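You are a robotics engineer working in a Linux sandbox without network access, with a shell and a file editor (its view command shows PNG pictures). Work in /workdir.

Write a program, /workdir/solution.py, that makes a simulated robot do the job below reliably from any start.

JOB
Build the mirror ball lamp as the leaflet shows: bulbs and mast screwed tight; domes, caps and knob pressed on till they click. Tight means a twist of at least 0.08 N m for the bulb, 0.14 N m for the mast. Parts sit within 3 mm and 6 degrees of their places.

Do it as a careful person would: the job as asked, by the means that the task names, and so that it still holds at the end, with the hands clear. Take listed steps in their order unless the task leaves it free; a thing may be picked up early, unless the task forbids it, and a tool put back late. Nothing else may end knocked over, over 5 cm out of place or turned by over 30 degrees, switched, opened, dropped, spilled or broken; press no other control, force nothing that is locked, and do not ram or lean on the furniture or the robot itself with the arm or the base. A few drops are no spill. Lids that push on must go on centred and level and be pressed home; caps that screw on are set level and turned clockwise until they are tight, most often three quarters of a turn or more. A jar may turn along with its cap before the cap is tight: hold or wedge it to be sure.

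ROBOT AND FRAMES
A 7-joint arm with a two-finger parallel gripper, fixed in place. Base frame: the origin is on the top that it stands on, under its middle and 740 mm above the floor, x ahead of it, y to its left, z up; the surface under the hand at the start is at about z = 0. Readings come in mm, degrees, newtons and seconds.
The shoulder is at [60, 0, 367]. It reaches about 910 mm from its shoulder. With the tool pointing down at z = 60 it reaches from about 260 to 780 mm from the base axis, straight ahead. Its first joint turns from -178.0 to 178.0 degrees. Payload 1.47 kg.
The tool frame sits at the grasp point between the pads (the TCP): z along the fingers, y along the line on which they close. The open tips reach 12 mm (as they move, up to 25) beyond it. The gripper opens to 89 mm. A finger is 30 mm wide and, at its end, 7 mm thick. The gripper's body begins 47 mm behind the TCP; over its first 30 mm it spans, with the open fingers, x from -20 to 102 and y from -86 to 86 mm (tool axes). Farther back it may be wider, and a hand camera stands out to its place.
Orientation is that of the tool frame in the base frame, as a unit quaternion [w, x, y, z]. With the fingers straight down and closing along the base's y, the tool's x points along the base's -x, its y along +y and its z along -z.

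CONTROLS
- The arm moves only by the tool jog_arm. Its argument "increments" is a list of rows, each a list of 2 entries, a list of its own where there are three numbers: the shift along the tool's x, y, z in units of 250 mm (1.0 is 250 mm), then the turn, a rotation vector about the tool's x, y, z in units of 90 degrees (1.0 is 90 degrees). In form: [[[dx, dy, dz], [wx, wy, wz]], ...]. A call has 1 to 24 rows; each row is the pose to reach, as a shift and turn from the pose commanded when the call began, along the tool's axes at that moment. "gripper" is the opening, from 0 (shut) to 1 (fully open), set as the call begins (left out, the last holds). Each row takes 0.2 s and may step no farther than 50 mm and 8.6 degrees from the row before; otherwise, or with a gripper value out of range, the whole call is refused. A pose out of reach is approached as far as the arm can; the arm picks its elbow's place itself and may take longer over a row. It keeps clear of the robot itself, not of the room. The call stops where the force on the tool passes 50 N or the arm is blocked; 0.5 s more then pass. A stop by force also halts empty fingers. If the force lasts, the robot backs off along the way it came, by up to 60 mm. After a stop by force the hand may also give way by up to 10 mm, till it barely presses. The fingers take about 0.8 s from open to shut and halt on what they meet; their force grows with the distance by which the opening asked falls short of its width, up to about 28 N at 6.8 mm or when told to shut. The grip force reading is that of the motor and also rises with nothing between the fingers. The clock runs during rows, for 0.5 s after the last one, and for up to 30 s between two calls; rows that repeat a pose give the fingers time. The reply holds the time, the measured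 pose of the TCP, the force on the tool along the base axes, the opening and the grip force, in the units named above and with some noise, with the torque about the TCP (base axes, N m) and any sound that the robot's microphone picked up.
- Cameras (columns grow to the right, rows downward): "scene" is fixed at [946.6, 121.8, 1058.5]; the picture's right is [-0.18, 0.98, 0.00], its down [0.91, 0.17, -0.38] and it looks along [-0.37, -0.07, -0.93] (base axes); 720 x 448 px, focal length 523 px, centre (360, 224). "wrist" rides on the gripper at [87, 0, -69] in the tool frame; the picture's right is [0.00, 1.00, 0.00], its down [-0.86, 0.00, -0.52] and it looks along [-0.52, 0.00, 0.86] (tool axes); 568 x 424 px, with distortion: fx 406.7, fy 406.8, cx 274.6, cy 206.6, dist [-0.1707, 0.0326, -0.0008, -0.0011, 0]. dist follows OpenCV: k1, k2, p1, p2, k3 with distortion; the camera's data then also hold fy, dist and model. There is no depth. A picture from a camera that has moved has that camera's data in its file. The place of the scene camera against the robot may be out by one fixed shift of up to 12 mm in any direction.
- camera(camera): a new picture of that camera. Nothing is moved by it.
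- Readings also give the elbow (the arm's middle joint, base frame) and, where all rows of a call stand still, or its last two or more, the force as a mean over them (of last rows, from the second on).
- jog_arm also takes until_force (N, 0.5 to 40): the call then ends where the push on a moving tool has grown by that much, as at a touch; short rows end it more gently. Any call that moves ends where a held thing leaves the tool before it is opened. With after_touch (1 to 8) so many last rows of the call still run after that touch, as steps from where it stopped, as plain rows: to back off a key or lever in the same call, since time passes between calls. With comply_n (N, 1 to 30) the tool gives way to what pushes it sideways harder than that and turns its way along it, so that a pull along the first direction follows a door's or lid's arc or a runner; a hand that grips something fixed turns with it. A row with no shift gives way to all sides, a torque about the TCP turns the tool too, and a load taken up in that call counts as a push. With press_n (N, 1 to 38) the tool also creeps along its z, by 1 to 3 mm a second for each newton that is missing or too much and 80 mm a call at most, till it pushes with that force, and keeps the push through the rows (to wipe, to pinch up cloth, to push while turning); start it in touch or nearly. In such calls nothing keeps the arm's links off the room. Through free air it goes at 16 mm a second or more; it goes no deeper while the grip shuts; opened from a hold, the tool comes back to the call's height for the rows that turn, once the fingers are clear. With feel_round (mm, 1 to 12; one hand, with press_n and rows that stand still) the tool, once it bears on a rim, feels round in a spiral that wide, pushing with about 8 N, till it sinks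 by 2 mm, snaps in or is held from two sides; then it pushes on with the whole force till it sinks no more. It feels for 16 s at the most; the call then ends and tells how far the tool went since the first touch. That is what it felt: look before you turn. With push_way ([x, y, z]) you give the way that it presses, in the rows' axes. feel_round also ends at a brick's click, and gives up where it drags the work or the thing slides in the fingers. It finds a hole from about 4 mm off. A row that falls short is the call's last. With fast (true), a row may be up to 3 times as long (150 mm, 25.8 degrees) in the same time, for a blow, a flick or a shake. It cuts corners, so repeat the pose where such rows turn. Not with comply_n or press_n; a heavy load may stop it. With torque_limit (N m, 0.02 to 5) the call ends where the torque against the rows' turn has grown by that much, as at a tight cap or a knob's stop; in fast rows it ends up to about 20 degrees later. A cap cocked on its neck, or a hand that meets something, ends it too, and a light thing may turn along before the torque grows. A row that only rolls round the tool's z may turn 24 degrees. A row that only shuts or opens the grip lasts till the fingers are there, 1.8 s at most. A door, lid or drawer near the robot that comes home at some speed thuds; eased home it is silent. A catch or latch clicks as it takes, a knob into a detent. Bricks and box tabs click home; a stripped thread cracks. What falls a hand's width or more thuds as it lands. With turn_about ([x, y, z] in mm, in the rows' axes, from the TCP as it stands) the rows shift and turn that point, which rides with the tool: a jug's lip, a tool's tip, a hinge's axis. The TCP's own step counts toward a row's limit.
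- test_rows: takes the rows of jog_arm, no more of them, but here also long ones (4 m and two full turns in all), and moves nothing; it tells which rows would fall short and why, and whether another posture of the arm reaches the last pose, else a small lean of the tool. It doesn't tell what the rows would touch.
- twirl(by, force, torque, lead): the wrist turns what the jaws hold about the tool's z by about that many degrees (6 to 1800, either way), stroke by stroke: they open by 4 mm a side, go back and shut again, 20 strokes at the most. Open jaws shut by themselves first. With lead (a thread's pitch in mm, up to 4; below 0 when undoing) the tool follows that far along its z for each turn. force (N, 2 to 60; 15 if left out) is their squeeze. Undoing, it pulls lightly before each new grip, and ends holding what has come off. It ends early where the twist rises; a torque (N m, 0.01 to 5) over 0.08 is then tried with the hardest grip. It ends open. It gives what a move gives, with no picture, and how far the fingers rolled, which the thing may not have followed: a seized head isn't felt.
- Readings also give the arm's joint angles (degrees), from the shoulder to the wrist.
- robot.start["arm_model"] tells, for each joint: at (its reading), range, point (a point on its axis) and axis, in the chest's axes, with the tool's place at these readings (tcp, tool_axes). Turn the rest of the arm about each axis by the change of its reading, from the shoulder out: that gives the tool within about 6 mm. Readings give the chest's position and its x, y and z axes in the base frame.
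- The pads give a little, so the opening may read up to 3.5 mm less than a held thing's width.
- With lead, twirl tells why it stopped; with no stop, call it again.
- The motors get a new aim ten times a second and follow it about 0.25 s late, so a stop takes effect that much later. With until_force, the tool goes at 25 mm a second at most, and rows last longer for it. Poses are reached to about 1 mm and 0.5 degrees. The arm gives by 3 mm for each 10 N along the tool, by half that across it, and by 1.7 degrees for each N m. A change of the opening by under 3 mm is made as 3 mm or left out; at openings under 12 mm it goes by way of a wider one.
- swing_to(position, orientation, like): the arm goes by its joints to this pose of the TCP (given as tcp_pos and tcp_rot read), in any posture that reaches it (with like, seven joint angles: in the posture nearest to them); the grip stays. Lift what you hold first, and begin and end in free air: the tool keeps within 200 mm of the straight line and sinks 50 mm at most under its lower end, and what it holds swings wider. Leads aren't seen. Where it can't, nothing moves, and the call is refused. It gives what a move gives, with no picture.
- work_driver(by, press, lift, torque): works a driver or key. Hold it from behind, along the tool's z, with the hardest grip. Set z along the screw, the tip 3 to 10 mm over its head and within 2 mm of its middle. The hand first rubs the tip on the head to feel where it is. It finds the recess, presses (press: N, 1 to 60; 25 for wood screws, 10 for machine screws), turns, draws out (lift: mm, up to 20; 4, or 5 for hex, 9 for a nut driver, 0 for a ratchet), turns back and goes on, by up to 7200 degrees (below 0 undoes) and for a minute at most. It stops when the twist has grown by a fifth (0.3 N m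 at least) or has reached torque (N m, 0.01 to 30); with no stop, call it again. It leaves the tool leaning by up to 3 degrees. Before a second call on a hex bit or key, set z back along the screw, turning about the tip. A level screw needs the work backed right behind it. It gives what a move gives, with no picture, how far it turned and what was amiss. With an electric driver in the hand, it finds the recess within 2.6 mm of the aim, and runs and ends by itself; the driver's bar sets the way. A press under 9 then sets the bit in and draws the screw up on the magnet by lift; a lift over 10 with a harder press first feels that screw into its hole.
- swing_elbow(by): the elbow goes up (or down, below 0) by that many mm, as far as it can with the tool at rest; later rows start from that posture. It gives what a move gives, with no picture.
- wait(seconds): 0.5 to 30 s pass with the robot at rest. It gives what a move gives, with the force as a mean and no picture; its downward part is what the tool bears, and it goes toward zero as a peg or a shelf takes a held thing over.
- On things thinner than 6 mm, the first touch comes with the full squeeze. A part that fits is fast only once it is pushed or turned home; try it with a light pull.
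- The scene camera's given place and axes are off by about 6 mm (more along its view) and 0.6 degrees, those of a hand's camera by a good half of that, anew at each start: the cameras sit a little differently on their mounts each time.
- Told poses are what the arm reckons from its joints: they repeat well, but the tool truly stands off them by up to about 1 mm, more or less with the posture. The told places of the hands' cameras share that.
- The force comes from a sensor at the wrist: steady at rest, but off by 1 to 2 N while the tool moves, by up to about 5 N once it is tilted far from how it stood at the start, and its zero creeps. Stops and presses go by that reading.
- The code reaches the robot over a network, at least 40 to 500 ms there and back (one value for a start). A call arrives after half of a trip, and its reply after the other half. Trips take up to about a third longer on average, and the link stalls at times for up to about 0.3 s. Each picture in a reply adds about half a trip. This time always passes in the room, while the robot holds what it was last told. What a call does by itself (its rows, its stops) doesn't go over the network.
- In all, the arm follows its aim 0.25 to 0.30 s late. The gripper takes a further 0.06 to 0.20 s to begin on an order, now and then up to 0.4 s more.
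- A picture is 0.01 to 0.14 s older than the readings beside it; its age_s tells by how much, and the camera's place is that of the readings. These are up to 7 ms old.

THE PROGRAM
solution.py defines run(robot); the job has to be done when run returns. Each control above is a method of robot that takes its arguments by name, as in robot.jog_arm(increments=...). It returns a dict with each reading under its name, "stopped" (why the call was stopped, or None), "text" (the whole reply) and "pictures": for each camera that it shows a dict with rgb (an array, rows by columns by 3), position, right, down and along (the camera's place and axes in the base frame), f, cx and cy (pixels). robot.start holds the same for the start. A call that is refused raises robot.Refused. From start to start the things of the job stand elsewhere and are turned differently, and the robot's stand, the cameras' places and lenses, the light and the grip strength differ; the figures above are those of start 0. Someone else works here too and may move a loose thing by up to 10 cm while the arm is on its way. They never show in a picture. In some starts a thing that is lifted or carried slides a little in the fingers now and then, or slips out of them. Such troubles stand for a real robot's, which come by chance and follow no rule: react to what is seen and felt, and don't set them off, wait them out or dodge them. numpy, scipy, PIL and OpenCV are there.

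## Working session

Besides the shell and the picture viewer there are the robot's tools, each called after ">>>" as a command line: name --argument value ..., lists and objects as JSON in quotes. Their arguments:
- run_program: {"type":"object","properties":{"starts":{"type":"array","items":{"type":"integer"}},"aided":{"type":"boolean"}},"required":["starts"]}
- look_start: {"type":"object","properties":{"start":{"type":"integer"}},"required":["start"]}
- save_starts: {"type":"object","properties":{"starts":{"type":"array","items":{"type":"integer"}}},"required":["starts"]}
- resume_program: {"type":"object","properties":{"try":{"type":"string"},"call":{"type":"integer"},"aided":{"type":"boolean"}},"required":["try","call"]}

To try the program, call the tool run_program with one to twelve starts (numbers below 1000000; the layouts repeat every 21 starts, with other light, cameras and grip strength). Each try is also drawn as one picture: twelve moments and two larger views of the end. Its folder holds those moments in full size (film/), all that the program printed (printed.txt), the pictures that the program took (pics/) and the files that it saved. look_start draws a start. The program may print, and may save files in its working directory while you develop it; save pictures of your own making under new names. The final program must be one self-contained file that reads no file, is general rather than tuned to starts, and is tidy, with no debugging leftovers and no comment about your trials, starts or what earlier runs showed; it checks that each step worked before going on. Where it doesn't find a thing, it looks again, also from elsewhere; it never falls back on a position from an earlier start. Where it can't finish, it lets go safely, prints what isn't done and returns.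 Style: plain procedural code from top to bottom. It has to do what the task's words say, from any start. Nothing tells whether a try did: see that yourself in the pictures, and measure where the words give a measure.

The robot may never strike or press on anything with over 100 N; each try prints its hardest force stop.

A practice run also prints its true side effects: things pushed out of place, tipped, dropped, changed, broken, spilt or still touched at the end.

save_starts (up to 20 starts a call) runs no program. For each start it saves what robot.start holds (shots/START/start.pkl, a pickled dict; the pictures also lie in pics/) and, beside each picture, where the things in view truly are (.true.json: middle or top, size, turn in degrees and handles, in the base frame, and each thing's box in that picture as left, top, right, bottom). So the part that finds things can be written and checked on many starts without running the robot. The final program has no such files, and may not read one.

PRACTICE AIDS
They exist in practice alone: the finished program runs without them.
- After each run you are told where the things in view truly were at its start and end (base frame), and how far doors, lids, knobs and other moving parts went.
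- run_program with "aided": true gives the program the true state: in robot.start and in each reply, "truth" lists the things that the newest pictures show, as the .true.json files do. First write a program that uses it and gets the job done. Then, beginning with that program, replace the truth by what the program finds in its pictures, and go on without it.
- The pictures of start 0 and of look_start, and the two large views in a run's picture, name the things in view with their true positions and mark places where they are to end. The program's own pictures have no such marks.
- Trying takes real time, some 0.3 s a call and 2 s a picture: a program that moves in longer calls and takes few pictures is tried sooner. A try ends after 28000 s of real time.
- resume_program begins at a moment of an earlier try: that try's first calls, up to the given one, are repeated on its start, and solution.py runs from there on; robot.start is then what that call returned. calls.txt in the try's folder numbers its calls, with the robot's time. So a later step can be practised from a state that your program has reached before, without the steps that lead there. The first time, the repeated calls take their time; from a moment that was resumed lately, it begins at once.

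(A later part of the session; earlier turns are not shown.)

```bash
cd /workdir && cat src/d_pictures.py src/e_finding.py
```

```text
# ---------------------------------------------------------------- pictures

TABLE_TINT = np.array([0.19, -0.20])
# Hue (degrees in the plane of log red/green and log blue/green), its spread, and the least saturation.
HUES = {"red": (-3, 28, 0.25), "orange": (-48, 17, 0.5), "yellow": (-82, 17, 0.36), "green": (-145, 40, 0.18),
        "blue": (120, 32, 0.24), "purple": (62, 28, 0.3), "tan": (-52, 24, 0.17)}


def ramp(value, low, high):
    return np.clip((value - low) / (high - low), 0, 1)


def told_camera(picture):
    axes = np.column_stack([picture["right"], picture["down"], picture["along"]])
    return pose(picture["position"], Rotation.from_matrix(axes).as_matrix())


def log_tints(picture):
    """Per pixel: log brightness, log red/green and log blue/green."""
    logs = np.log(cv2.GaussianBlur(picture["rgb"].astype(np.float32), (0, 0), 0.8) + 4)
    return np.dstack([logs.mean(axis=2), logs[..., 0] - logs[..., 1], logs[..., 2] - logs[..., 1]])


def colour_cast(pictures):
    """How far a camera's colours are off, judged by the table, which is the commonest warm colour."""
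    tints = np.vstack([log_tints(picture)[::2, ::2].reshape(-1, 3) for picture in pictures])
    warm = tints[(tints[:, 0] > 3.8) & (tints[:, 0] < 5.35) & (tints[:, 1] - tints[:, 2] > 0.22), 1:]
    counts, reds, blues = np.histogram2d(*warm.T, bins=60, range=[[-0.3, 0.9], [-0.9, 0.3]])
    i, j = np.unravel_index(cv2.GaussianBlur(counts, (0, 0), 1.5).argmax(), counts.shape)
    return np.median(warm[np.hypot(warm[:, 0] - reds[i], warm[:, 1] - blues[j]) < 0.1], axis=0) - TABLE_TINT


def make_view(picture, camera, balls):
    """A picture made ready for matching. Pixels that the given balls (the robot) cover are marked as hidden."""
    view = dict(pose=told_camera(picture), rgb=picture["rgb"], dist=picture.get("dist", np.zeros(5)),
                lens=np.array([[picture["f"], 0, picture["cx"]], [0, picture.get("fy", picture["f"]), picture["cy"]],
                               [0, 0, 1.0]]))
    if camera == "wrist":
        view["tool"] = view["pose"] @ inverse(state["told_mount"])
        view["pose"] = view["tool"] @ state["camera_mount"]
    light, red, blue = np.moveaxis(log_tints(picture) - np.r_[0, state["cast"][camera]].astype(np.float32), 2, 0)
    hue, saturation = np.degrees(np.arctan2(blue, red)), np.hypot(red, blue)
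    warmth = (red * TABLE_TINT[0] + blue * TABLE_TINT[1]) / (TABLE_TINT @ TABLE_TINT)
    colours = {name: ramp(np.abs((hue - middle + 180) % 360 - 180), spread * 1.2, spread * 0.7)
               * ramp(saturation, least * 0.7, least * 1.2) * ramp(light, 2.2, 2.8)
               for name, (middle, spread, least) in HUES.items()}
    colours["grey"] = ramp(warmth, 0.75, 0.4) * ramp(saturation, 0.45, 0.3) * ramp(light, 2.9, 3.5)
    colours["table"] = ramp(np.hypot(red - TABLE_TINT[0], blue - TABLE_TINT[1]), 0.16, 0.1) * ramp(light, 3.0, 3.4)
    colours["paper"] = ramp(warmth, 1.0, 0.75) * ramp(saturation, 0.4, 0.3) * ramp(light, 4.1, 4.6)
    tan = colours["tan"] * ramp(saturation, 0.7, 0.55) + 1e-4
    around = cv2.blur(light * tan, (121, 121)) / cv2.blur(tan, (121, 121))
    colours["wood"] = tan * ramp(light - around, 0.06, 0.2)
    view["colours"] = {name: colour.astype(np.float32) for name, colour in colours.items()}

    logs = np.log(cv2.GaussianBlur(picture["rgb"].astype(np.float32), (0, 0), 0.7) + 40)
    view["shades"] = logs @ np.array([[0.33, 0.34, 0.33], [1.6, -1.6, 0], [0.8, 0.8, -1.6]], np.float32).T
    dx, dy = (cv2.Sobel(view["shades"], cv2.CV_32F, *order, scale=1 / 8) for order in ((1, 0), (0, 1)))
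    xx, xy, yy = (cv2.GaussianBlur((a * b).sum(axis=2), (0, 0), 0.9) for a, b in ((dx, dx), (dx, dy), (dy, dy)))
    view["noise"] = np.sqrt(np.median((xx + yy)[light > 3.8])) if (light > 3.8).any() else 0.01
    view["grain"] = np.dstack([xx - yy, 2 * xy]) / (xx + yy + 0.02 ** 2 + (2 * view["noise"]) ** 2)[..., None]
    view["hidden"] = cover(view, balls)
    return view


def project(view, points):
    """Pixels of these points. Those behind the camera or far off to its side land outside the picture."""
    local = (np.asarray(points, float) - view["pose"][:3, 3]) @ view["pose"][:3, :3]
    depth = np.maximum(local[..., 2], 1e-3)
    x, y = local[..., 0] / depth, local[..., 1] / depth
    k1, k2, p1, p2, k3 = view["dist"]
    square = np.minimum(x * x + y * y, 2.0)
    radial = 1 + square * (k1 + square * (k2 + square * k3))
    bent = np.stack([x * radial + 2 * p1 * x * y + p2 * (square + 2 * x * x),
                     y * radial + 2 * p2 * x * y + p1 * (square + 2 * y * y)], axis=-1)
    return np.clip(bent * view["lens"].diagonal()[:2] + view["lens"][:2, 2], -5000, 5000)


def pixel_size(view, point):
    return np.linalg.norm(point - view["pose"][:3, 3], axis=-1) / view["lens"][0, 0]


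def cover(view, balls):
    """The mask of the pixels that these balls cover."""
    mask = np.zeros(view["rgb"].shape[:2], np.uint8)
    depths = (balls[:, :3] - view["pose"][:3, 3]) @ view["pose"][:3, 2]
    for pixel, radius, depth in zip(project(view, balls[:, :3]), balls[:, 3], depths):
        if depth > 3 * radius:
            cv2.circle(mask, (round(pixel[0]), round(pixel[1])), round(radius * view["lens"][0, 0] / depth + 2), 1, -1)
    return mask.astype(bool)


def sample(image, pixels):
    """The nearest pixels' values; those of the border outside the picture."""
    pixels = np.rint(pixels).astype(int)
    return image[np.clip(pixels[..., 1], 0, image.shape[0] - 1), np.clip(pixels[..., 0], 0, image.shape[1] - 1)]


def shown(view, pixels, hidden=None):
    height, width = view["rgb"].shape[:2]
    inside = (pixels[..., 0] > 2) & (pixels[..., 0] < width - 3) & (pixels[..., 1] > 2) & (pixels[..., 1] < height - 3)
    return inside & ~sample(view["hidden"] if hidden is None else hidden, pixels)


# ---------------------------------------------------------------- what things look like

LAMP_CIRCLES = [(31.15, PLATE_TOP), (25.1, PLATE_TOP), (11.15, SOCKET_TOP), (7, SOCKET_TOP - 0.7)]


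def circle(middle, radius, count):
    angles = np.arange(count) * 2 * np.pi / count
    spokes = np.column_stack([np.cos(angles), np.sin(angles), np.zeros(count)])
    return np.asarray(middle, float) + radius * spokes, np.cross(UP, spokes)


def polygon(corners, spacing):
    points, tangents = [], []
    for a, b in zip(np.array(corners, float), np.roll(corners, -1, axis=0)):
        count = int(np.linalg.norm(b - a) / spacing)
        points.append(a + (np.arange(count)[:, None] + 0.5) / count * (b - a))
        tangents.append(np.tile(unit(b - a), (count, 1)))
    return np.vstack(points), np.vstack(tangents)


def block(middle, half, top, foot=0.0):
    """Points along the upper and lower edges of a box."""
    corners = np.array([(-1, -1), (1, -1), (1, 1), (-1, 1)]) * half + middle
    return np.vstack([polygon(np.c_[corners, [height] * 4], 24)[0] for height in (foot, top)]
                     + [np.c_[corners, [height] * 4] for height in (foot, top)])


def pieces_of(kind):
    """Convex pieces that make up a thing, each as points in the thing's frame."""
    if kind == "lamp":
        return [block((0, 0), (110, 95), PLATE_TOP)] + [
            np.vstack([circle((*spot, height), radius, 12)[0] for height in (PLATE_TOP, top)])
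            for spot, radius, top in LAMP_POSTS]
    if kind == "rack":
        return [block((RACK_MIDDLE, 0), RACK_HALF, RACK_TOP)]
    if kind == "leaflet":
        top = np.linspace((-LEAFLET_HALF_WIDTH, LEAFLET_BACK, LEAFLET_TOP), (LEAFLET_HALF_WIDTH, LEAFLET_BACK, LEAFLET_TOP), 20)
        return [np.vstack([block((0, 90), (LEAFLET_HALF_WIDTH, 90), 0), top])]
    if kind == "stand":
        return [block((-20, 35), (152, 177), 100, 60)] + [
            np.vstack([circle((0, 0, height), radius, 24)[0] for height in heights])
            for radius, heights in ((102, (0, 60)), (70, (100, 300)))]
    rings = [circle((0, 0, height), radius, 20)[0] for radius, height in PARTS[kind]["outline"]]
    return [np.vstack(pair) for pair in zip(rings, rings[1:])]


def silhouettes(view, things, margin=1):
    """The mask of the pixels that these things cover, and so many more round them."""
    mask = np.zeros(view["rgb"].shape[:2], np.uint8)
    for thing in things:
        for piece in pieces_of(thing["kind"]):
            points = apply(thing["pose"], piece)
            points = points[(points - view["pose"][:3, 3]) @ view["pose"][:3, 2] > 15]
            if len(points) > 2:
                cv2.fillConvexPoly(mask, cv2.convexHull(np.rint(project(view, points)).astype(np.int32)), 1)
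    return cv2.dilate(mask, np.ones((2 * margin + 1,) * 2)) > 0


@functools.cache
def part_edges(kind, slant, distance, spacing):
    """The edges that a part shows, in its own frame: points, tangents and points just inside.

    The eye is on the side of x, at this distance from the part's middle and this angle from its axis.
    """
    part, eye = PARTS[kind], turn([0, 1, 0], slant) @ UP * distance + UP * length_of(kind) / 2
    profile = np.array([(0, 0)] + part["outline"] + [(0, length_of(kind))], float)
    steps = np.diff(profile, axis=0)
    normals = unit(steps[:, ::-1] * [1, -1])
    distance = max(eye[0], 1e-6)
    rows = []  # radius, height, angle, tangent (outward, round, up), normal (outward, up)
    for i, (radius, height) in enumerate(profile[1:-1]):
        before, after = normals[i], normals[i + 1]
        if before[0] * after[1] - before[1] * after[0] > 0:
            count = int(2 * np.pi * radius / spacing) + 1
            angles = np.arange(count) * 2 * np.pi / count
            faces = [n[0] * (distance * np.cos(angles) - radius) + n[1] * (eye[2] - height) > 0 for n in (before, after)]
            keep = faces[0] | faces[1] if before @ after < 0.5 else faces[0] ^ faces[1]
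            rows += [(radius, height, angle, 0, 1, 0, *unit(before + after)) for angle in angles[keep]]
    for start, step, normal in zip(profile, steps, normals):
        if normal[0] > 0.2:
            cosine = (start[0] - normal[1] * (eye[2] - start[1]) / normal[0]) / distance
            count = round(np.hypot(*step) / spacing) if abs(cosine) < 1 else 0
            rows += [(*(start + step * (k + 0.5) / count), side * np.arccos(cosine), -normal[1], 0, normal[0], *normal)
                     for k in range(count) for side in (-1, 1)]
    radius, height, angle, t_out, t_round, t_up, n_out, n_up = np.array(rows).T[..., None]
    spokes = np.hstack([np.cos(angle), np.sin(angle), 0 * angle])
    points, tangents = radius * spokes + height * UP, t_out * spokes + t_round * np.cross(UP, spokes) + t_up * UP
    inner = points - (0.22 * radius + 1) * (n_out * spokes + n_up * UP)
    path = points[:, None] + unit(eye - points)[:, None] * np.array([2, 4, 7, 11, 16, 23, 32, 45])[:, None]
    keep = (np.hypot(path[..., 0], path[..., 1]) > radius_of(kind, path[..., 2]) - 0.8).all(axis=1)
    points, tangents = points[keep], tangents[keep]
    hole = (part.get("mouth"), 0) if eye[2] < 0 else part.get("bore") if eye[2] > length_of(kind) else None
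    if hole and hole[0]:
        rim, rim_tangents = circle([0, 0, hole[1]], hole[0], int(2 * np.pi * hole[0] / spacing) + 4)
        top = rim + (eye - rim) * (length_of(kind) - hole[1]) / (eye[2] - hole[1]) * (hole[1] > 0)
        keep = np.hypot(top[:, 0], top[:, 1]) < radius_of(kind) - 1
        points, tangents = np.vstack([points, rim[keep]]), np.vstack([tangents, rim_tangents[keep]])
    return points, tangents, inner


def edges_of(kind, frame, view, spacing):
    """In the base frame: edge points, their tangents, and points that should have the thing's colour."""
    if kind == "lamp":
        lines = [circle((x, y, height), radius, int(6.3 * radius / spacing)) for x, y in SOCKETS.values()
                 for radius, height in LAMP_CIRCLES]
        inner = np.zeros((0, 3))
    elif kind == "rack":
        corners = np.array([(-1, -1), (1, -1), (1, 1), (-1, 1)]) * RACK_HALF + [RACK_MIDDLE, 0]
        lines = [polygon(np.c_[corners, [RACK_TOP] * 4], spacing * 2)]
        lines += [circle((x, y, RACK_TOP), 7.6, int(60 / spacing)) for x, y in RACK_HOLES]
        inner = (lines[0][0] - [RACK_MIDDLE, 0, 0]) * [0.95, 0.7, 1] + [RACK_MIDDLE, 0, 0]
    elif kind == "leaflet":
        half, middle = LEAFLET_HALF_WIDTH, np.array([0, LEAFLET_BACK, LEAFLET_TOP]) / 2
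        lines = [polygon([(-half, 0, 0), (half, 0, 0), (half, *middle[1:] * 2), (-half, *middle[1:] * 2)], spacing * 3)]
        inner = (lines[0][0] - middle) * 0.96 + middle
    else:
        x, y, z = (view["pose"][:3, 3] - middle_of(kind, frame)) @ frame[:3, :3]
        side = max(math.hypot(x, y), 1e-9)
        slant, distance = math.degrees(math.atan2(side, z)), math.hypot(side, z)
        points, tangents, inner = part_edges(kind, 2 * round(slant / 2), 1.07 ** round(math.log(distance, 1.07)), spacing)
        frame = frame @ pose([0, 0, 0], [[x / side, -y / side, 0], [y / side, x / side, 0], [0, 0, 1]])
        lines = [(points, tangents)]
    points, tangents = (np.vstack(column) for column in zip(*lines))
    return apply(frame, points), tangents @ frame[:3, :3].T, apply(frame, inner)


def colour_map(view, kind):
    return view["colours"][PARTS[kind]["colour"] if kind in PARTS else "wood" if kind == "rack" else "paper"]


def edge_pixels(view, points, tangents):
    pixels = project(view, points)
    along = unit(project(view, points + 0.3 * tangents) - pixels)
    return pixels, np.column_stack([along[:, 1], -along[:, 0]])


def doubled(normals):
    """Directions with their angles doubled, as the grain map holds them."""
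    return np.column_stack([normals[:, 0] ** 2 - normals[:, 1] ** 2, 2 * normals[:, 0] * normals[:, 1]])


# ---------------------------------------------------------------- fitting a pose to the edges

def edge_offsets(view, points, tangents, reach, hidden=None):
    """For the visible points: the point, its normal in the picture, the pixels to the nearest clear edge, a weight."""
    pixels, normals = edge_pixels(view, points, tangents)
    seen = shown(view, pixels, hidden)
    points, pixels, normals = points[seen], pixels[seen], normals[seen]
    if not len(points):
        return points, normals, np.zeros(0), np.zeros(0)
    steps = np.arange(-reach - 1.5, reach + 1.6, 0.25)
    lines = (pixels[:, None] + normals[:, None] * steps[:, None]).astype(np.float32)
    shades = cv2.remap(view["shades"], lines[..., 0], lines[..., 1], cv2.INTER_LINEAR, borderMode=cv2.BORDER_REPLICATE)
    slope, steps = np.linalg.norm(shades[:, 4:] - shades[:, :-4], axis=2), steps[2:-2]
    peaks = (slope >= np.roll(slope, 1, axis=1)) & (slope >= np.roll(slope, -1, axis=1)) & (np.abs(steps) <= reach)
    best = (np.sqrt(slope) * peaks * np.exp(-0.5 * (steps / reach) ** 2)).argmax(axis=1)
    strength = (slope * peaks)[np.arange(len(best)), best]
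    share = np.clip(slope - 0.7 * strength[:, None], 0, None) * (np.abs(steps - steps[best, None]) < 1.1)
    offsets = (share * steps).sum(axis=1) / (share.sum(axis=1) + 1e-9)
    facing = ramp((sample(view["grain"], pixels + normals * offsets[:, None]) * doubled(normals)).sum(axis=1), 0, 0.6)
    return points, normals, offsets, facing * ramp(strength, 1.5 * view["noise"], 1.5 * view["noise"] + 0.04)


def likeness(view, kind, frame, hidden=None):
    """How well the picture shows this thing there: (edges, colour, share of it in view), each up to 1."""
    points, tangents, inner = edges_of(kind, frame, view, 1.5)
    _, _, offsets, weights = edge_offsets(view, points, tangents, 2.5, hidden)
    if len(offsets) < 8:
        return 0.0, 0.0, 0.0
    slack = 0.8 + 0.3 / pixel_size(view, frame[:3, 3])
    inner = project(view, inner)
    inner = inner[shown(view, inner, hidden)]
    return (np.mean(weights * np.exp(-0.5 * (offsets / slack) ** 2)),
            sample(colour_map(view, kind), inner).mean() if len(inner) else 1.0, len(offsets) / len(points))


def ring_offsets(view, frame, reach, hidden):
    """The same for the middle lines of the lamp's coloured rings, which can be told from much farther off."""
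    rows = []
    for colour, spot in SOCKETS.items():
        points, tangents = circle((*spot, PLATE_TOP), 28.15, 60)
        points = apply(frame, points)
        pixels, normals = edge_pixels(view, points, tangents @ frame[:3, :3].T)
        seen = shown(view, pixels, hidden)
        half_band = 2.85 / pixel_size(view, points[0])
        steps = np.linspace(-1, 1, 41) * (reach + half_band + 1)
        band = sample(view["colours"][colour], pixels[seen, None] + normals[seen, None] * steps[:, None])
        width = band.sum(axis=1) * (steps[1] - steps[0]) / (2 * half_band)
        rows.append((points[seen], normals[seen], band @ steps / (band.sum(axis=1) + 1e-6),
                     ramp(width, 0.3, 0.7) * ramp(width, 2.0, 1.6)))
    return [np.concatenate(column) for column in zip(*rows)]


def offsets_of(view, kind, frame, reach, hidden=None):
    if kind == "lamp" and reach > 3:
        return ring_offsets(view, frame, reach, hidden)
    return edge_offsets(view, *edges_of(kind, frame, view, 1.5)[:2], reach, hidden)


def nudged(frame, twist):
    """The frame shifted (mm) and turned (degrees) in its own axes."""
    return frame @ pose(twist[:3], turn_matrix(twist[3:]))


def edge_motion(view, points, normals, frame):
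    """The pixels by which the edge points move along their normals for each unit of a twist in this frame."""
    axes = frame[:3, :3].T[:, None]
    moves = np.concatenate([axes + 0 * points, np.radians(np.cross(axes, points - frame[:3, 3]))])
    return ((project(view, points + 0.1 * moves) - project(view, points)) * normals).sum(axis=2).T / 0.1


def robust_step(motion, offsets, weights, reach, moved, spread):
    """The change of the unknowns that brings the model onto the edges, held back by how far they may stray."""
    step, prior = np.zeros(len(spread)), np.diag(1 / np.square(spread))
    for scale in (reach, reach / 2, reach / 3, reach / 4):
        trust = weights / (1 + ((offsets - motion @ step) / scale) ** 2) ** 2 * 0.5
        step = np.linalg.solve(motion.T @ (motion * trust[:, None]) + prior,
                               motion.T @ (offsets * trust) - prior @ moved)
    return step


def fit_pose(views, kind, frame, spread, pivot=None, reach=4, masks=None):
    """The pose near frame that fits the pictures. spread: how far it may stray, in the axes of pivot."""
    if pivot is None:
        pivot = pose(middle_of(kind, frame) if kind in PARTS else frame[:3, 3])
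    local, moved = inverse(pivot) @ frame, np.zeros(6)
    for reach in (reach, 0.7 * reach + 0.6, 0.4 * reach + 1.2, 2, 2):
        rows = []
        for view, hidden in zip(views, masks or [None] * len(views)):
            points, normals, offsets, weights = offsets_of(view, kind, frame, reach, hidden)
            rows.append((edge_motion(view, points, normals, shifted(pivot, pivot[:3, :3] @ moved[:3])), offsets, weights))
        moved += robust_step(*(np.concatenate(column) for column in zip(*rows)), reach, moved, spread)
        frame = nudged(pivot, moved) @ local
    return frame


def calibrate(views, lamp):
    """Corrects the place of the hand's camera on its mount, from pictures of the lamp. Gives the lamp's pose."""
    spread = np.array([4, 4, 4, 0.6, 0.6, 0.6, 10, 10, 1, 0.15, 0.15, 4])
    first_mount, first_lamp, moved = state["camera_mount"], lamp, np.zeros(12)
    for reach in (14, 12, 9, 6, 4, 2.5, 2, 2):
        rows = []
        for view in views:
            points, normals, offsets, weights = offsets_of(view, "lamp", lamp, reach)
            motion = [-edge_motion(view, points, normals, view["pose"]), edge_motion(view, points, normals, lamp)]
            rows.append((np.hstack(motion), offsets, weights))
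        moved += robust_step(*(np.concatenate(column) for column in zip(*rows)), reach, moved, spread)
        state["camera_mount"], lamp = nudged(first_mount, moved[:6]), nudged(first_lamp, moved[6:])
        for view in views:
            view["pose"] = view["tool"] @ state["camera_mount"]
    return lamp


# ---------------------------------------------------------------- finding things in pictures

CELL = 4.0
STAND = dict(kind="stand", pose=np.eye(4))
ON_TABLE = np.array([8, 8, 0.7, 0.2, 0.2, 8])  # How far a fit may stray: freely along the table, hardly off it.


def marks_of(kind):
    """What a big thing shows from above: (colour, height, spots in its frame, weight)."""
    if kind == "lamp":
        return [(colour, PLATE_TOP, circle((*spot, 0), radius, count)[0], weight / 4) for colour, spot in SOCKETS.items()
                for radius, count, weight in ((28, 12, 1), (38, 6, -1))]
    if kind == "rack":
        corners = np.array([(-1, -1, 0), (1, -1, 0), (1, 1, 0), (-1, 1, 0)])
        return [("wood", RACK_TOP, polygon(corners * [RACK_HALF[0] + more, RACK_HALF[1] + more, 0], 18)[0]
                 + [RACK_MIDDLE, 0, 0], weight) for more, weight in ((-6, 1), (6, -1))]
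    marks = []
    for share in (0.05, 0.3, 0.55, 0.8):
        across = np.array([-1, -0.96, -0.5, 0, 0.5, 0.96, 1]) * (LEAFLET_HALF_WIDTH - 8)
        beside = np.array([-1, 1]) * (LEAFLET_HALF_WIDTH + 10)
        marks += [("paper", share * LEAFLET_TOP, np.c_[xs, 0 * xs + share * LEAFLET_BACK, 0 * xs], weight)
                  for xs, weight in ((across, 0.25), (beside, -0.12))]
    return marks + [("paper", 0, np.c_[across, 0 * across - 10, 0 * across], -0.4)]


def overhead(views, colour, points):
    """How much of this colour the pictures show at these points, on average."""
    total, count = np.zeros(points.shape[:-1], np.float32), np.zeros(points.shape[:-1], np.float32)
    for view in views:
        pixels = project(view, points)
        seen = shown(view, pixels)
        total += seen * sample(view["colours"][colour], pixels)
        count += seen
    return total / np.maximum(count, 1)


def locate_big(views, kind):
    """The pose of the lamp, the rack or the leaflet, and how well its marks match there."""
    low, high = state["table"][:, :2].min(axis=0) - 60, state["table"][:, :2].max(axis=0) + 60
    xs, ys = np.meshgrid(np.arange(low[0], high[0], CELL), np.arange(low[1], high[1], CELL), indexing="ij")
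    marks, border = marks_of(kind), 70
    layers = {(colour, height): np.pad(overhead(views, colour, np.dstack([xs, ys, 0 * xs + height])), border)
              for colour, height in {mark[:2] for mark in marks}}
    best, frame = -np.inf, None
    for yaw in range(0, 360, 3):
        score = np.zeros(xs.shape, np.float32)
        for colour, height, spots, weight in marks:
            for i, j in np.rint(spots @ turn(UP, yaw).T / CELL).astype(int)[:, :2] + border:
                score += layers[colour, height][i:i + xs.shape[0], j:j + xs.shape[1]] * (weight / len(spots))
        if score.max() > best:
            best, frame = score.max(), pose([xs.flat[score.argmax()], ys.flat[score.argmax()], 0], turn(UP, yaw))
    ways = [frame, frame @ pose([2 * RACK_MIDDLE, 0, 0], turn(UP, 180))] if kind == "rack" else [frame]
    ways = [fit_pose(views, kind, way, ON_TABLE, pose(apply(way, bounds_of(kind)[0]) * [1, 1, 0]), 6) for way in ways]
    return max(ways, key=lambda way: sum(np.prod(likeness(view, kind, way)[::2]) for view in views)), best


def ground_points(view, pixels, height):
    """Where the rays of these pixels meet the level plane at this height."""
    rays = cv2.undistortPoints(np.asarray(pixels, float).reshape(-1, 1, 2), view["lens"], np.array(view["dist"], float))
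    rays = np.c_[rays[:, 0], np.ones(len(rays))] @ view["pose"][:3, :3].T
    return view["pose"][:3, 3] + rays * (height - view["pose"][2, 3]) / np.minimum(rays[:, 2:], -0.05)


def over_table(points, margin=0.0):
    """Whether these points are above the table, or at most that far beyond its edge."""
    edges = ConvexHull(state["table"][:, :2]).equations
    return (points[..., :2] @ edges[:, :2].T + edges[:, 2]).max(axis=-1) < margin


def scan(view, kind, rise, hidden, wanted):
    """Rough poses at which the picture seems to show the part resting at this rise, best first.

    wanted(points) tells which places count.
    """
    height = middle_of(kind, resting_pose(kind, (0, 0), rise, 0))[2]
    size = pixel_size(view, ground_points(view, view["lens"][:2, 2], height)[0])
    colour = colour_map(view, kind)
    hollow = max(PARTS[kind].get("bore", (0,))[0], 2) / size
    gate = cv2.morphologyEx(((colour > 0.5) & ~hidden).astype(np.uint8), cv2.MORPH_OPEN, np.ones((3, 3)))
    gate = (cv2.dilate(gate, np.ones((2 * int(hollow) + 1,) * 2)) > 0) & ~hidden
    stride = max(2, round(min(radius_of(kind) / 6, 3) / size))
    pixels = np.argwhere(gate[::stride, ::stride])[:, ::-1] * stride
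    if not len(pixels):
        return []
    spots = ground_points(view, pixels, height)
    pixels, spots = pixels[wanted(spots)], spots[wanted(spots)]
    layers = [*np.moveaxis(cv2.GaussianBlur(view["grain"], (0, 0), 0.6 * stride), 2, 0), cv2.blur(colour, (3, 3)), 1]
    border = 250
    across, slanting, colour, visible = (np.pad(layer * ~hidden, border).astype(np.float32).ravel() for layer in layers)
    place = np.array([1, hidden.shape[1] + 2 * border])  # From a pixel to its place in these flat layers.
    yaws = [0] if abs(rise) == 90 else np.linspace(0, 360, int(max(length_of(kind), 44) * 0.55), endpoint=False)
    frames = [resting_pose(kind, (0, 0), rise, yaw) for yaw in yaws]
    scores, best_yaws = np.full(len(pixels), -np.inf), np.zeros(len(pixels))
    tiles = pixels // 96 @ [1, 100]
    for tile in np.unique(tiles):
        inside = np.flatnonzero(tiles == tile)
        spot, starts = spots[inside].mean(axis=0), (pixels[inside, None] + border) @ place
        middle = project(view, spot)
        for yaw, frame in zip(yaws, frames):
            spacing = (length_of(kind) + 2 * radius_of(kind)) / 22
            points, tangents, inner = edges_of(kind, shifted(frame, spot * [1, 1, 0]), view, spacing)
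            edges, normals = edge_pixels(view, points, tangents)
            edges, inner = (starts + np.rint(part - middle).astype(int).clip(-border, border) @ place
                            for part in (edges, project(view, inner[::2])))
            along = across[edges] @ doubled(normals)[:, 0] + slanting[edges] @ doubled(normals)[:, 1]
            score = (1.5 * along / (visible[edges].sum(axis=1) + 0.2 * len(points))
                     + 0.6 * colour[inner].sum(axis=1) / (visible[inner].sum(axis=1) + 0.1 * len(points)))
            better = score > scores[inside]
            scores[inside[better]], best_yaws[inside[better]] = score[better], yaw
    found = []
    while len(scores) and scores.max() > 0.6 and len(found) < 3 + PARTS[kind]["count"]:
        best = scores.argmax()
        found.append((scores[best], resting_pose(kind, spots[best], rise, best_yaws[best])))
        scores[np.linalg.norm(spots - spots[best], axis=1) < max(radius_of(kind), length_of(kind) / 3)] = 0
    return found


def share_in_view(view, hidden, kind, frame):
    return shown(view, project(view, edges_of(kind, frame, view, 1.5)[0]), hidden).mean()


def fit_resting(views, masks, kind, frame):
    """Fits a part that rests on the table, and tells how well the pictures then show it."""
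    upright = abs(frame[2, 2]) > 0.95
    pivot = pose(middle_of(kind, frame), np.eye(3) if upright else axes_from(UP, frame[:3, 2]))
    spread = [6, 6, 0.7, 0.3, 0.3, 0.01] if upright else [6, 6, 1.0, 0.01, 3 if kind == "bulb" else 0.5, 10]
    size = min(pixel_size(view, pivot[:3, 3]) for view in views)
    ways = [frame]
    if abs(frame[2, 2]) < 0.03 and kind != "bulb":  # End for end it looks nearly the same.
        ways += [frame @ pose([0, 0, length_of(kind) * share], turn([1, 0, 0], 180)) for share in (0.92, 1, 1.08)]
    ways = [fit_pose(views, kind, way, spread, pivot, np.clip(4 / size, 3, 9), masks) for way in ways]
    return max([(way, match(views, masks, kind, way)) for way in ways], key=lambda fit: fit[1])


def match(views, masks, kind, frame):
    """One number for how well the pictures show the part there; the best two pictures count."""
    marks = np.array([likeness(view, kind, frame, mask) for view, mask in zip(views, masks)])
    scores = np.sort(marks[:, 0] * (0.4 + 0.6 * ramp(marks[:, 1], 0.2, 0.8)) * ramp(marks[:, 2], 0.2, 0.8))[::-1]
    return scores[0] if (marks[:, 2] > 0.7).sum() < 2 else 0.7 * scores[0] + 0.3 * scores[1]


def detect(views, kind, known, wanted, fallen):
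    """The poses at which the pictures show parts of this kind apart from the known things, with their match."""
    masks = [view["hidden"] | silhouettes(view, known + [STAND], 2) for view in views]
    rough = [guess for view, mask in zip(views, masks) for rise in resting_rises(kind, fallen)
             for guess in scan(view, kind, rise, mask, wanted)]
    fitted, tried = [], []
    for _, frame in sorted(rough, key=lambda guess: -guess[0]):
        if len(tried) < 3 + 3 * PARTS[kind]["count"] and not any(
                np.linalg.norm(middle_of(kind, frame) - middle_of(kind, other)) < 6
                and angle_between(frame[:3, 2], other[:3, 2]) < 20 for other in tried):
            tried.append(frame)
            seeing = sorted(zip(views, masks), key=lambda pair: -share_in_view(*pair, kind, frame))[:3]
            seeing = [pair for pair in seeing if share_in_view(*pair, kind, frame) > 0.3]
            fitted += [fit_resting(*zip(*seeing), kind, frame)] if seeing else []
    found = []
    for frame, score in sorted(fitted, key=lambda fit: -fit[1]):
        core = place_balls(frame[None], part_balls(kind) * [1, 1, 1, 0.5])
        if clearance(core, known + [dict(kind=kind, pose=other) for other, _ in found], table=False)[0] > 0:
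            found.append((frame, score))
    return found
```

```bash
cd /workdir && cat src/f_motion.py src/g_looking.py src/h_planning.py
```

```text
# ---------------------------------------------------------------- moving

FULL_OPENING = 89.0


def note(reply):
    """Keeps the readings of a reply."""
    w, x, y, z = reply["tcp_rot"]
    state.update(tool=pose(reply["tcp_pos"], Rotation.from_quat([x, y, z, w]).as_matrix()),
                 joints=np.array(reply["joint angles"], float), width=min(reply["width"], FULL_OPENING),
                 force=np.array(reply["ft_force"], float), torque=np.array(reply["ft_torque"], float))
    dbg_reply(reply)  # DBG
    return reply


def between(start, end, shares):
    """Poses on the straight way from one pose to another."""
    twist = turn_vector(start[:3, :3].T @ end[:3, :3])
    return np.array([pose(start[:3, 3] + share * (end[:3, 3] - start[:3, 3]), start[:3, :3] @ turn_matrix(share * twist))
                     for share in shares])


def rows_to(target, step):
    """Rows for jog_arm that lead straight to this pose."""
    move = inverse(state["tool"]) @ target
    shift, twist = move[:3, 3], turn_vector(move[:3, :3])
    count = int(max(np.linalg.norm(shift) / step, np.linalg.norm(twist) / 8)) + 1
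    return [[(share * shift / 250).tolist(), (share * twist / 90).tolist()] for share in np.arange(1, count + 1) / count]


def jog(robot, target, step=30.0, hold=0, **options):
    """A straight move of the tool. hold: so many more rows stand still at the end."""
    for _ in range(8):
        rows = rows_to(target, step)
        reply = note(robot.jog_arm(increments=(rows + rows[-1:] * hold)[:24], **options))
        if len(rows) <= 24 or reply["stopped"]:
            break
    return reply


def set_opening(robot, width):
    return note(robot.jog_arm(increments=[[[0, 0, 0], [0, 0, 0]]], gripper=float(np.clip(width / FULL_OPENING, 0, 1))))


def settle(robot, target, within=0.3):
    """Moves to the pose, and again as long as the tool reads off it sideways."""
    for _ in range(4):
        reply = jog(robot, target, step=15)
        if reply["stopped"] or np.linalg.norm((state["tool"] - target)[:2, 3]) < within:
            break
    return reply


def swing(robot, joints):
    target = tool_poses(joints[None])[0]
    x, y, z, w = Rotation.from_matrix(target[:3, :3]).as_quat().tolist()
    return note(robot.swing_to(position=target[:3, 3].tolist(), orientation=[w, x, y, z], like=joints.tolist()))


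def leg_cost(start, end, gaps):
    """The cost of going by the joints from one posture to another; infinite where that passes too near something."""
    sweep = np.abs(end - start) @ [1, 1, 0.7, 0.8, 0.5, 0.5, 0.25]
    shares = np.linspace(0, 1, int(sweep / 3) + 4)
    needed = np.minimum(45, np.minimum(gaps[0] - 2 + 1.2 * sweep * shares, gaps[1] - 2 + 1.2 * sweep * (1 - shares)))
    return sweep + 40 if (posture_clearance(start + shares[:, None] * (end - start)) >= needed).all() else np.inf


def route(start, end):
    """Postures that lead clear of everything to the end posture, over higher ones where need be."""
    if np.isfinite(leg_cost(start, end, posture_clearance(np.array([start, end])))):
        return [end]
    ends = np.array([start, end])
    lifted = [shifted(tool_poses(ends), UP * height) for height in (50, 120, 220, 340)]
    nodes, reached = solve_joints(np.vstack(lifted), np.tile(ends, (4, 1)), settle=0)
    hubs = [(q[0], -5, 0, 110, 0, 75, q[6]) for q in ends] + [(q[0], -10, 0, 85, 0, 70, q[6]) for q in ends]
    nodes = np.vstack([nodes[reached], hubs])
    nodes = np.vstack([ends, nodes[posture_clearance(nodes) > 20]])
    gaps = posture_clearance(nodes)
    costs = 40.0 + np.abs(nodes[:, None] - nodes) @ [1, 1, 0.7, 0.8, 0.5, 0.5, 0.25]
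    checked = set()
    while True:
        distances, before = dijkstra(costs, indices=0, return_predecessors=True)
        if not np.isfinite(distances[1]):
            raise Trouble("no free way for the arm")
        way = [1]
        while way[0]:
            way.insert(0, before[way[0]])
        legs = [leg for leg in zip(way, way[1:]) if leg not in checked]
        if not legs:
            return list(nodes[way[1:]])
        for i, j in legs:
            checked.add((i, j))
            costs[i, j] = leg_cost(nodes[i], nodes[j], gaps[[i, j]])


def follow(robot, joints):
    """Goes by the joints to this posture, in pieces so short that the tool stays near a straight line."""
    start = state["joints"]
    tools = tool_poses(start + np.linspace(0, 1, 9)[:, None] * (joints - start))[:, :3, 3]
    bulge = np.linalg.norm(tools - np.linspace(tools[0], tools[-1], 9), axis=1).max()
    sink = min(tools[0, 2], tools[-1, 2]) - tools[:, 2].min()
    pieces = int(np.sqrt(max(bulge / 130, sink / 30))) + 1
    for share in np.arange(1, pieces + 1) / pieces:
        goal = start + share * (joints - start)
        try:
            reply = swing(robot, goal)
        except robot.Refused:
            dbg('swing refused', state["joints"], goal)  # DBG
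            steps = np.linspace(state["joints"], goal, int(np.abs(goal - state["joints"]).max() / 20) + 2)[1:]
            for tool in tool_poses(steps):
                reply = jog(robot, tool)
                if reply["stopped"]:
                    break
        if reply["stopped"]:
            raise Trouble(f"the arm was stopped on its way: {reply['stopped']}")


def travel(robot, joints):
    """Takes the arm through free air to this posture."""
    for goal in route(state["joints"], joints):
        follow(robot, goal)


# ---------------------------------------------------------------- looking

SEARCH_ORDER = ["blue dome", "green dome", "yellow dome", "red dome", "ball", "fuse cap", "collar", "top cap", "mast",
                "bulb", "reflector", "knob", "fuse"]
SURE = 0.5  # The least match at which a part counts as seen.


def take_view(robot):
    """A picture of the hand's camera, with the hand and what it holds masked."""
    picture = robot.camera(camera="wrist")["pictures"]["wrist"]
    dbg_picture(picture)  # DBG
    return make_view(picture, "wrist", place_balls(state["tool"][None], loaded_hand())[0])


def viewpoints(points, distance, leans, yaw_step=30):
    """Tool poses from which the hand's camera looks at the points, and the lean of each."""
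    tools, slants = [], []
    for point in points:
        for lean in leans:
            for way in range(0, 360, 60) if lean else [0]:
                along = turn(heading(way), lean) @ -UP
                for yaw in range(0, 360, yaw_step):
                    camera = pose(point - along * distance, axes_from(along, heading(yaw)))
                    tools.append(camera @ inverse(state["camera_mount"]))
                    slants.append(lean)
    return np.array(tools), np.array(slants)


def free_postures(tools, gap=25):
    """Joint angles for these tool poses, and their cost: infinite if out of reach or too near something."""
    joints, reached = postures(tools)
    costs = np.full(len(tools), np.inf)
    usable = np.flatnonzero(reached)
    usable = usable[posture_clearance(joints[usable]) > gap]
    costs[usable] = posture_cost(joints[usable]) + np.abs(joints[usable] - state["joints"]).max(axis=1) / 120
    return joints, costs


def table_cells(views):
    """Spots on the table, 20 mm apart: all that lie within the outline of what the pictures show of it."""
    xs, ys = np.meshgrid(np.arange(-500, 1000, 20.0), np.arange(-1000, 1000, 20.0))
    cells = np.column_stack([xs.ravel(), ys.ravel(), 0 * xs.ravel()])
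    brown = np.zeros(len(cells), bool)
    for view in views:
        pixels = project(view, cells)
        brown |= shown(view, pixels) & (sample(view["colours"]["table"], pixels) > 0.7)
    brown = cv2.morphologyEx(brown.reshape(xs.shape).astype(np.uint8), cv2.MORPH_OPEN, np.ones((2, 2)), anchor=(0, 0))
    labels = cv2.connectedComponents(cv2.dilate(brown, np.ones((5, 5))))[1] * brown
    largest = labels == 1 + np.bincount(labels.ravel())[1:].argmax()
    outline = cv2.convexHull(cv2.findNonZero(largest.astype(np.uint8)))
    return cells[cv2.fillConvexPoly(np.zeros_like(brown), outline, 1).ravel() > 0]


def survey(robot, cells):
    """Takes pictures from high up until the table within reach has been seen. Yields each as it comes."""
    reach = np.hypot(cells[:, 0], cells[:, 1])
    unseen = cells[(reach < 930) & (stand_clearance(np.c_[cells + UP * 80, 0 * reach][:, None]) > 0)]
    tools, slants = viewpoints(unseen[::17], 445, (0, 16), 60)
    joints, costs = free_postures(tools)
    usable = np.isfinite(costs)
    tools, joints, slants = tools[usable], joints[usable], slants[usable]
    probe = dict(state["empty_view"])
    sights = []
    for tool in tools:
        probe["pose"] = tool @ state["camera_mount"]
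        sights.append(shown(probe, project(probe, unseen)))
    sights, wanted = np.array(sights), np.ones(len(unseen), bool)
    while True:
        gains = (sights & wanted).sum(axis=1)
        moves = np.abs(joints - state["joints"]).max(axis=1)
        best = (gains * (1 - slants / 200) / (1 + 0.1 * posture_cost(joints) + moves / 600)).argmax()
        if gains[best] < 8:
            return
        wanted &= ~sights[best]
        travel(robot, joints[best])
        yield take_view(robot)


def look_at(robot, point, distance, leans=(0, 20), unlike=()):
    """A picture of this point from an easy posture; if it can be, from another side than the given pictures."""
    for farther in (1, 1.25, 1.6):
        tools, slants = viewpoints([point], distance * farther, leans)
        joints, costs = free_postures(tools)
        costs += slants / 40
        for view in unlike:
            turns = np.linalg.norm(turn_vector(view["tool"][:3, :3].T @ tools[:, :3, :3]), axis=1)
            costs += 6 * np.exp(-(turns / 60) ** 2)
        if np.isfinite(costs.min()):
            travel(robot, joints[costs.argmin()])
            return take_view(robot)
    raise Trouble("no place to look from")


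def set_lamp(frame):
    """Notes where the lamp stands, and with it the parts that are on it."""
    state["lamp"]["pose"] = frame
    for thing in state["things"]:
        if thing["seat"] is not None:
            thing["pose"] = frame @ thing["seat"]


def place_fuse():
    """A fuse that is still in the rack stands in its hole."""
    for thing in state["things"]:
        if thing["kind"] == "fuse" and thing.get("racked", True):
            thing["pose"] = shifted(state["rack"]["pose"], UP * 5)


def assign(views, kinds, wanted, fallen):
    """Gives the parts of these kinds whose place is not known the places at which the pictures show such parts."""
    for kind in sorted(kinds, key=SEARCH_ORDER.index):
        lost = [thing for thing in state["things"] if thing["kind"] == kind and thing["pose"] is None]
        if lost:
            found = detect(views, kind, obstacles(), wanted, fallen)
            dbg('assign', kind, [round(float(s), 2) for _, s in found[:len(lost) + 1]])  # DBG
            for thing, (frame, score) in zip(lost, found):
                if score > SURE:
                    thing["pose"] = frame


def explore(robot):
    """Finds the lamp, the rack, the leaflet and the parts, and calibrates the hand's camera on the way."""
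    jog(robot, shifted(state["tool"], UP * max(0, 380 - state["tool"][2, 3])))
    scene = make_view(robot.start["pictures"]["scene"], "scene", np.zeros((0, 4)))
    views = list(survey(robot, table_cells([scene])))
    picture = robot.camera(camera="scene")["pictures"]["scene"]
    robot_balls = np.vstack([place_balls(state["tool"][None], loaded_hand())[0], arm_balls(state["joints"][None])[0]])
    scene = make_view(picture, "scene", robot_balls)
    state["table"] = table_cells(views + [scene])
    state["leaflet"]["pose"] = locate_big(views + [scene], "leaflet")[0]
    lamp = locate_big(views, "lamp")[0]
    set_lamp(lamp)
    close = []
    for leans in ((0,), (0, 25), (25,), (25,)):
        close.append(look_at(robot, apply(lamp, UP * PLATE_TOP), 280, leans, close))
    views += close
    set_lamp(calibrate(views, lamp))
    state["rack"]["pose"] = locate_big(views, "rack")[0]
    place_fuse()
    assign(views, SEARCH_ORDER[:-1], lambda spots: over_table(spots, 25), False)


def begin(robot):
    start = robot.start
    learn_arm(start["arm_model"], np.array(start["chest position"]))
    note(start)
    things = [dict(kind=kind, pose=None, seat=None) for kind in ("lamp", "rack", "leaflet")]
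    things += [dict(kind=kind, pose=None, seat=None) for kind, part in PARTS.items() for _ in range(part["count"])]
    state.update(things=things, lamp=things[0], rack=things[1], leaflet=things[2], held=None,
                 cast={camera: colour_cast([picture]) for camera, picture in start["pictures"].items()},
                 told_mount=inverse(state["tool"]) @ told_camera(start["pictures"]["wrist"]))
    state["camera_mount"] = state["told_mount"]
    view = make_view(start["pictures"]["wrist"], "wrist", place_balls(state["tool"][None], loaded_hand())[0])
    view["hidden"] = cv2.dilate(np.pad(view["hidden"][1:-1, 1:-1], 1, constant_values=1).astype(np.uint8), np.ones((61, 61))) > 0
    state["empty_view"] = view


# ---------------------------------------------------------------- choosing grasps and ways to set down

BACK = 80.0  # How far the empty hand stands off a part when it looks at it.
PAD_HALF_WIDTH, PAD_LENGTH = 15.0, 36.0


def grasps_of(thing, steepest):
    """Ways to take a part by its grip: tool poses in the part's frame, their slants and their costs.

    The slant is the angle between the fingers and the part's axis; above 0 the camera is on the side of its foot.
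    """
    kind = thing["kind"]
    low, high = PARTS[kind]["grip"]
    spins, slants, sides, depths = (grid.ravel() for grid in np.meshgrid(
        np.arange(0, 360, 15), np.arange(-steepest, steepest + 1, 10), (-7, 0, 7), (1.5, 4, 7, 11, 16, 22)))
    axes = Rotation.from_euler("ZY", np.column_stack([spins, slants + 180]), degrees=True).as_matrix()
    width = 2 * radius_of(kind, (low + high) / 2)
    middles = np.column_stack([sides, 0 * sides, tip_depth(width) - depths])
    grasps = np.tile(np.eye(4), (len(axes), 1, 1))
    grasps[:, :3, :3], grasps[:, :3, 3] = axes, UP * (low + high) / 2 - np.einsum("nab,nb->na", axes, middles)
    line = middles[:, None] + axes[:, None, 2] * np.linspace(-0.5, 0.5, 21)[:, None] * (high - low)
    behind = tip_depth(width) - line[..., 2]
    touching = ((np.abs(line[..., 0]) < PAD_HALF_WIDTH - 2) & (behind > 1) & (behind < PAD_LENGTH)).mean(axis=1)
    heights = (thing["pose"][:3, :3] @ axes)[:, 2]
    costs = 4 * (1 - touching) ** 2 + (sides / 9) ** 2 + 1.5 / depths + depths / 60 + (heights[:, 1] / 0.2) ** 2
    usable = (touching > 0.45) & (heights[:, 2] < -0.3) & (np.abs(heights[:, 1]) < 0.6)
    usable &= (sides == 0) | (np.abs(slants) >= 30)
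    return grasps[usable], slants[usable], costs[usable]


def rate(tools, shut, opening, things, lift):
    """Rates tool poses at which the fingers shut or open. The hand must be free there, straight above and behind.

    Gives the joint angles at the pose, so much above it and behind it, and the costs.
    """
    joints, costs = np.zeros((len(tools), 3, 7)), np.full(len(tools), np.inf)
    narrow, wide = hand_balls(shut), hand_balls(opening)
    balls = place_balls(tools, np.vstack([narrow, wide]))
    live = np.flatnonzero((balls[..., 2] - balls[..., 3]).min(axis=1) > 2)
    gaps = np.minimum(clearance(balls[live], things, table=False), stand_clearance(balls[live]) - 8)
    live, gaps = live[gaps > 0.8], gaps[gaps > 0.8]
    if not len(live):
        return joints, costs
    tools = tools[live]
    at, free = postures(tools)
    joints[live, 0], strain = at, posture_cost(at)
    for i, (way, hand) in enumerate([(UP * lift, narrow), (-BACK * tools[:, :3, 2], wide)]):
        joints[live, i + 1], reached = solve_joints(shifted(tools, way), at, rounds=12, settle=0)
        free &= reached
        strain = np.maximum(strain, posture_cost(joints[live, i + 1]))
        for share in (0.2, 0.5, 1):
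            passing = place_balls(shifted(tools, way * share)[free], hand)
            gaps[free] = np.minimum(gaps[free], np.minimum(clearance(passing, things), stand_clearance(passing) - 8))
    body = place_balls(tools[free], wide[wide[:, 3] > 10])
    roomy = np.minimum(clearance(body, things), clearance(arm_balls(at[free]), things) - 12)
    costs[live[free]] = np.where((roomy > 2) & (gaps[free] > 0.8), strain[free] + 6 / (gaps[free] + 1) + 12 / (np.abs(roomy) + 2), np.inf)
    return joints, costs


def upright_poses(frames):
    """These poses, each turned about its own z in steps."""
    return np.array([frame @ pose([0, 0, 0], turn(UP, yaw)) for frame in frames for yaw in range(0, 360, 15)])


def rate_places(thing, grasp, places, lift):
    """Rates these poses of a part that is held in this grasp."""
    shut = 2 * radius_of(thing["kind"], np.mean(PARTS[thing["kind"]]["grip"]))
    return rate(places @ grasp, shut, shut + 10, obstacles([thing]), lift)


def plan_grasp(thing, steepest, places=None, lift=60, slant_cost=1.0):
    """The best grasp of a part that also serves to bring it to one of the places, or None.

    It is given as: the tool's pose in the part's frame, the opening, and the joint angles behind the part.
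    """
    kind = thing["kind"]
    shut = 2 * radius_of(kind, np.mean(PARTS[kind]["grip"]))
    grasps, slants, costs = grasps_of(thing, steepest)
    itself = [dict(kind=kind, pose=np.eye(4))]
    usable = clearance(place_balls(grasps, hand_balls(shut)), itself, table=False) > -1.5
    grasps, slants, costs = grasps[usable], slants[usable], costs[usable] + slant_cost * (slants[usable] / 30) ** 2
    options = []
    for spare, extra in ((18, 0), (7, 1.5)):
        opening = min(max(shut + spare, 16), FULL_OPENING)
        joints, reach_costs = rate(thing["pose"] @ grasps, shut, opening, obstacles([thing]), 60)
        totals = costs + reach_costs + extra + np.abs(joints[:, 2] - state["joints"]).max(axis=1) / 400
        options += [(totals[i], slants[i], grasps[i], opening, joints[i, 2]) for i in np.flatnonzero(np.isfinite(totals))]
    best, least, tried = None, np.inf, []
    for cost, slant, *option in sorted(options, key=lambda option: option[0]):
        if cost < least and tried.count(slant) < 2:
            tried.append(slant)
            cost += 0 if places is None else rate_places(thing, option[0], places, lift)[1].min()
            if cost < least:
                best, least = option, cost
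                DBG['plan'] = (round(float(cost), 1), int(slant), option[1])  # DBG
    return best
```

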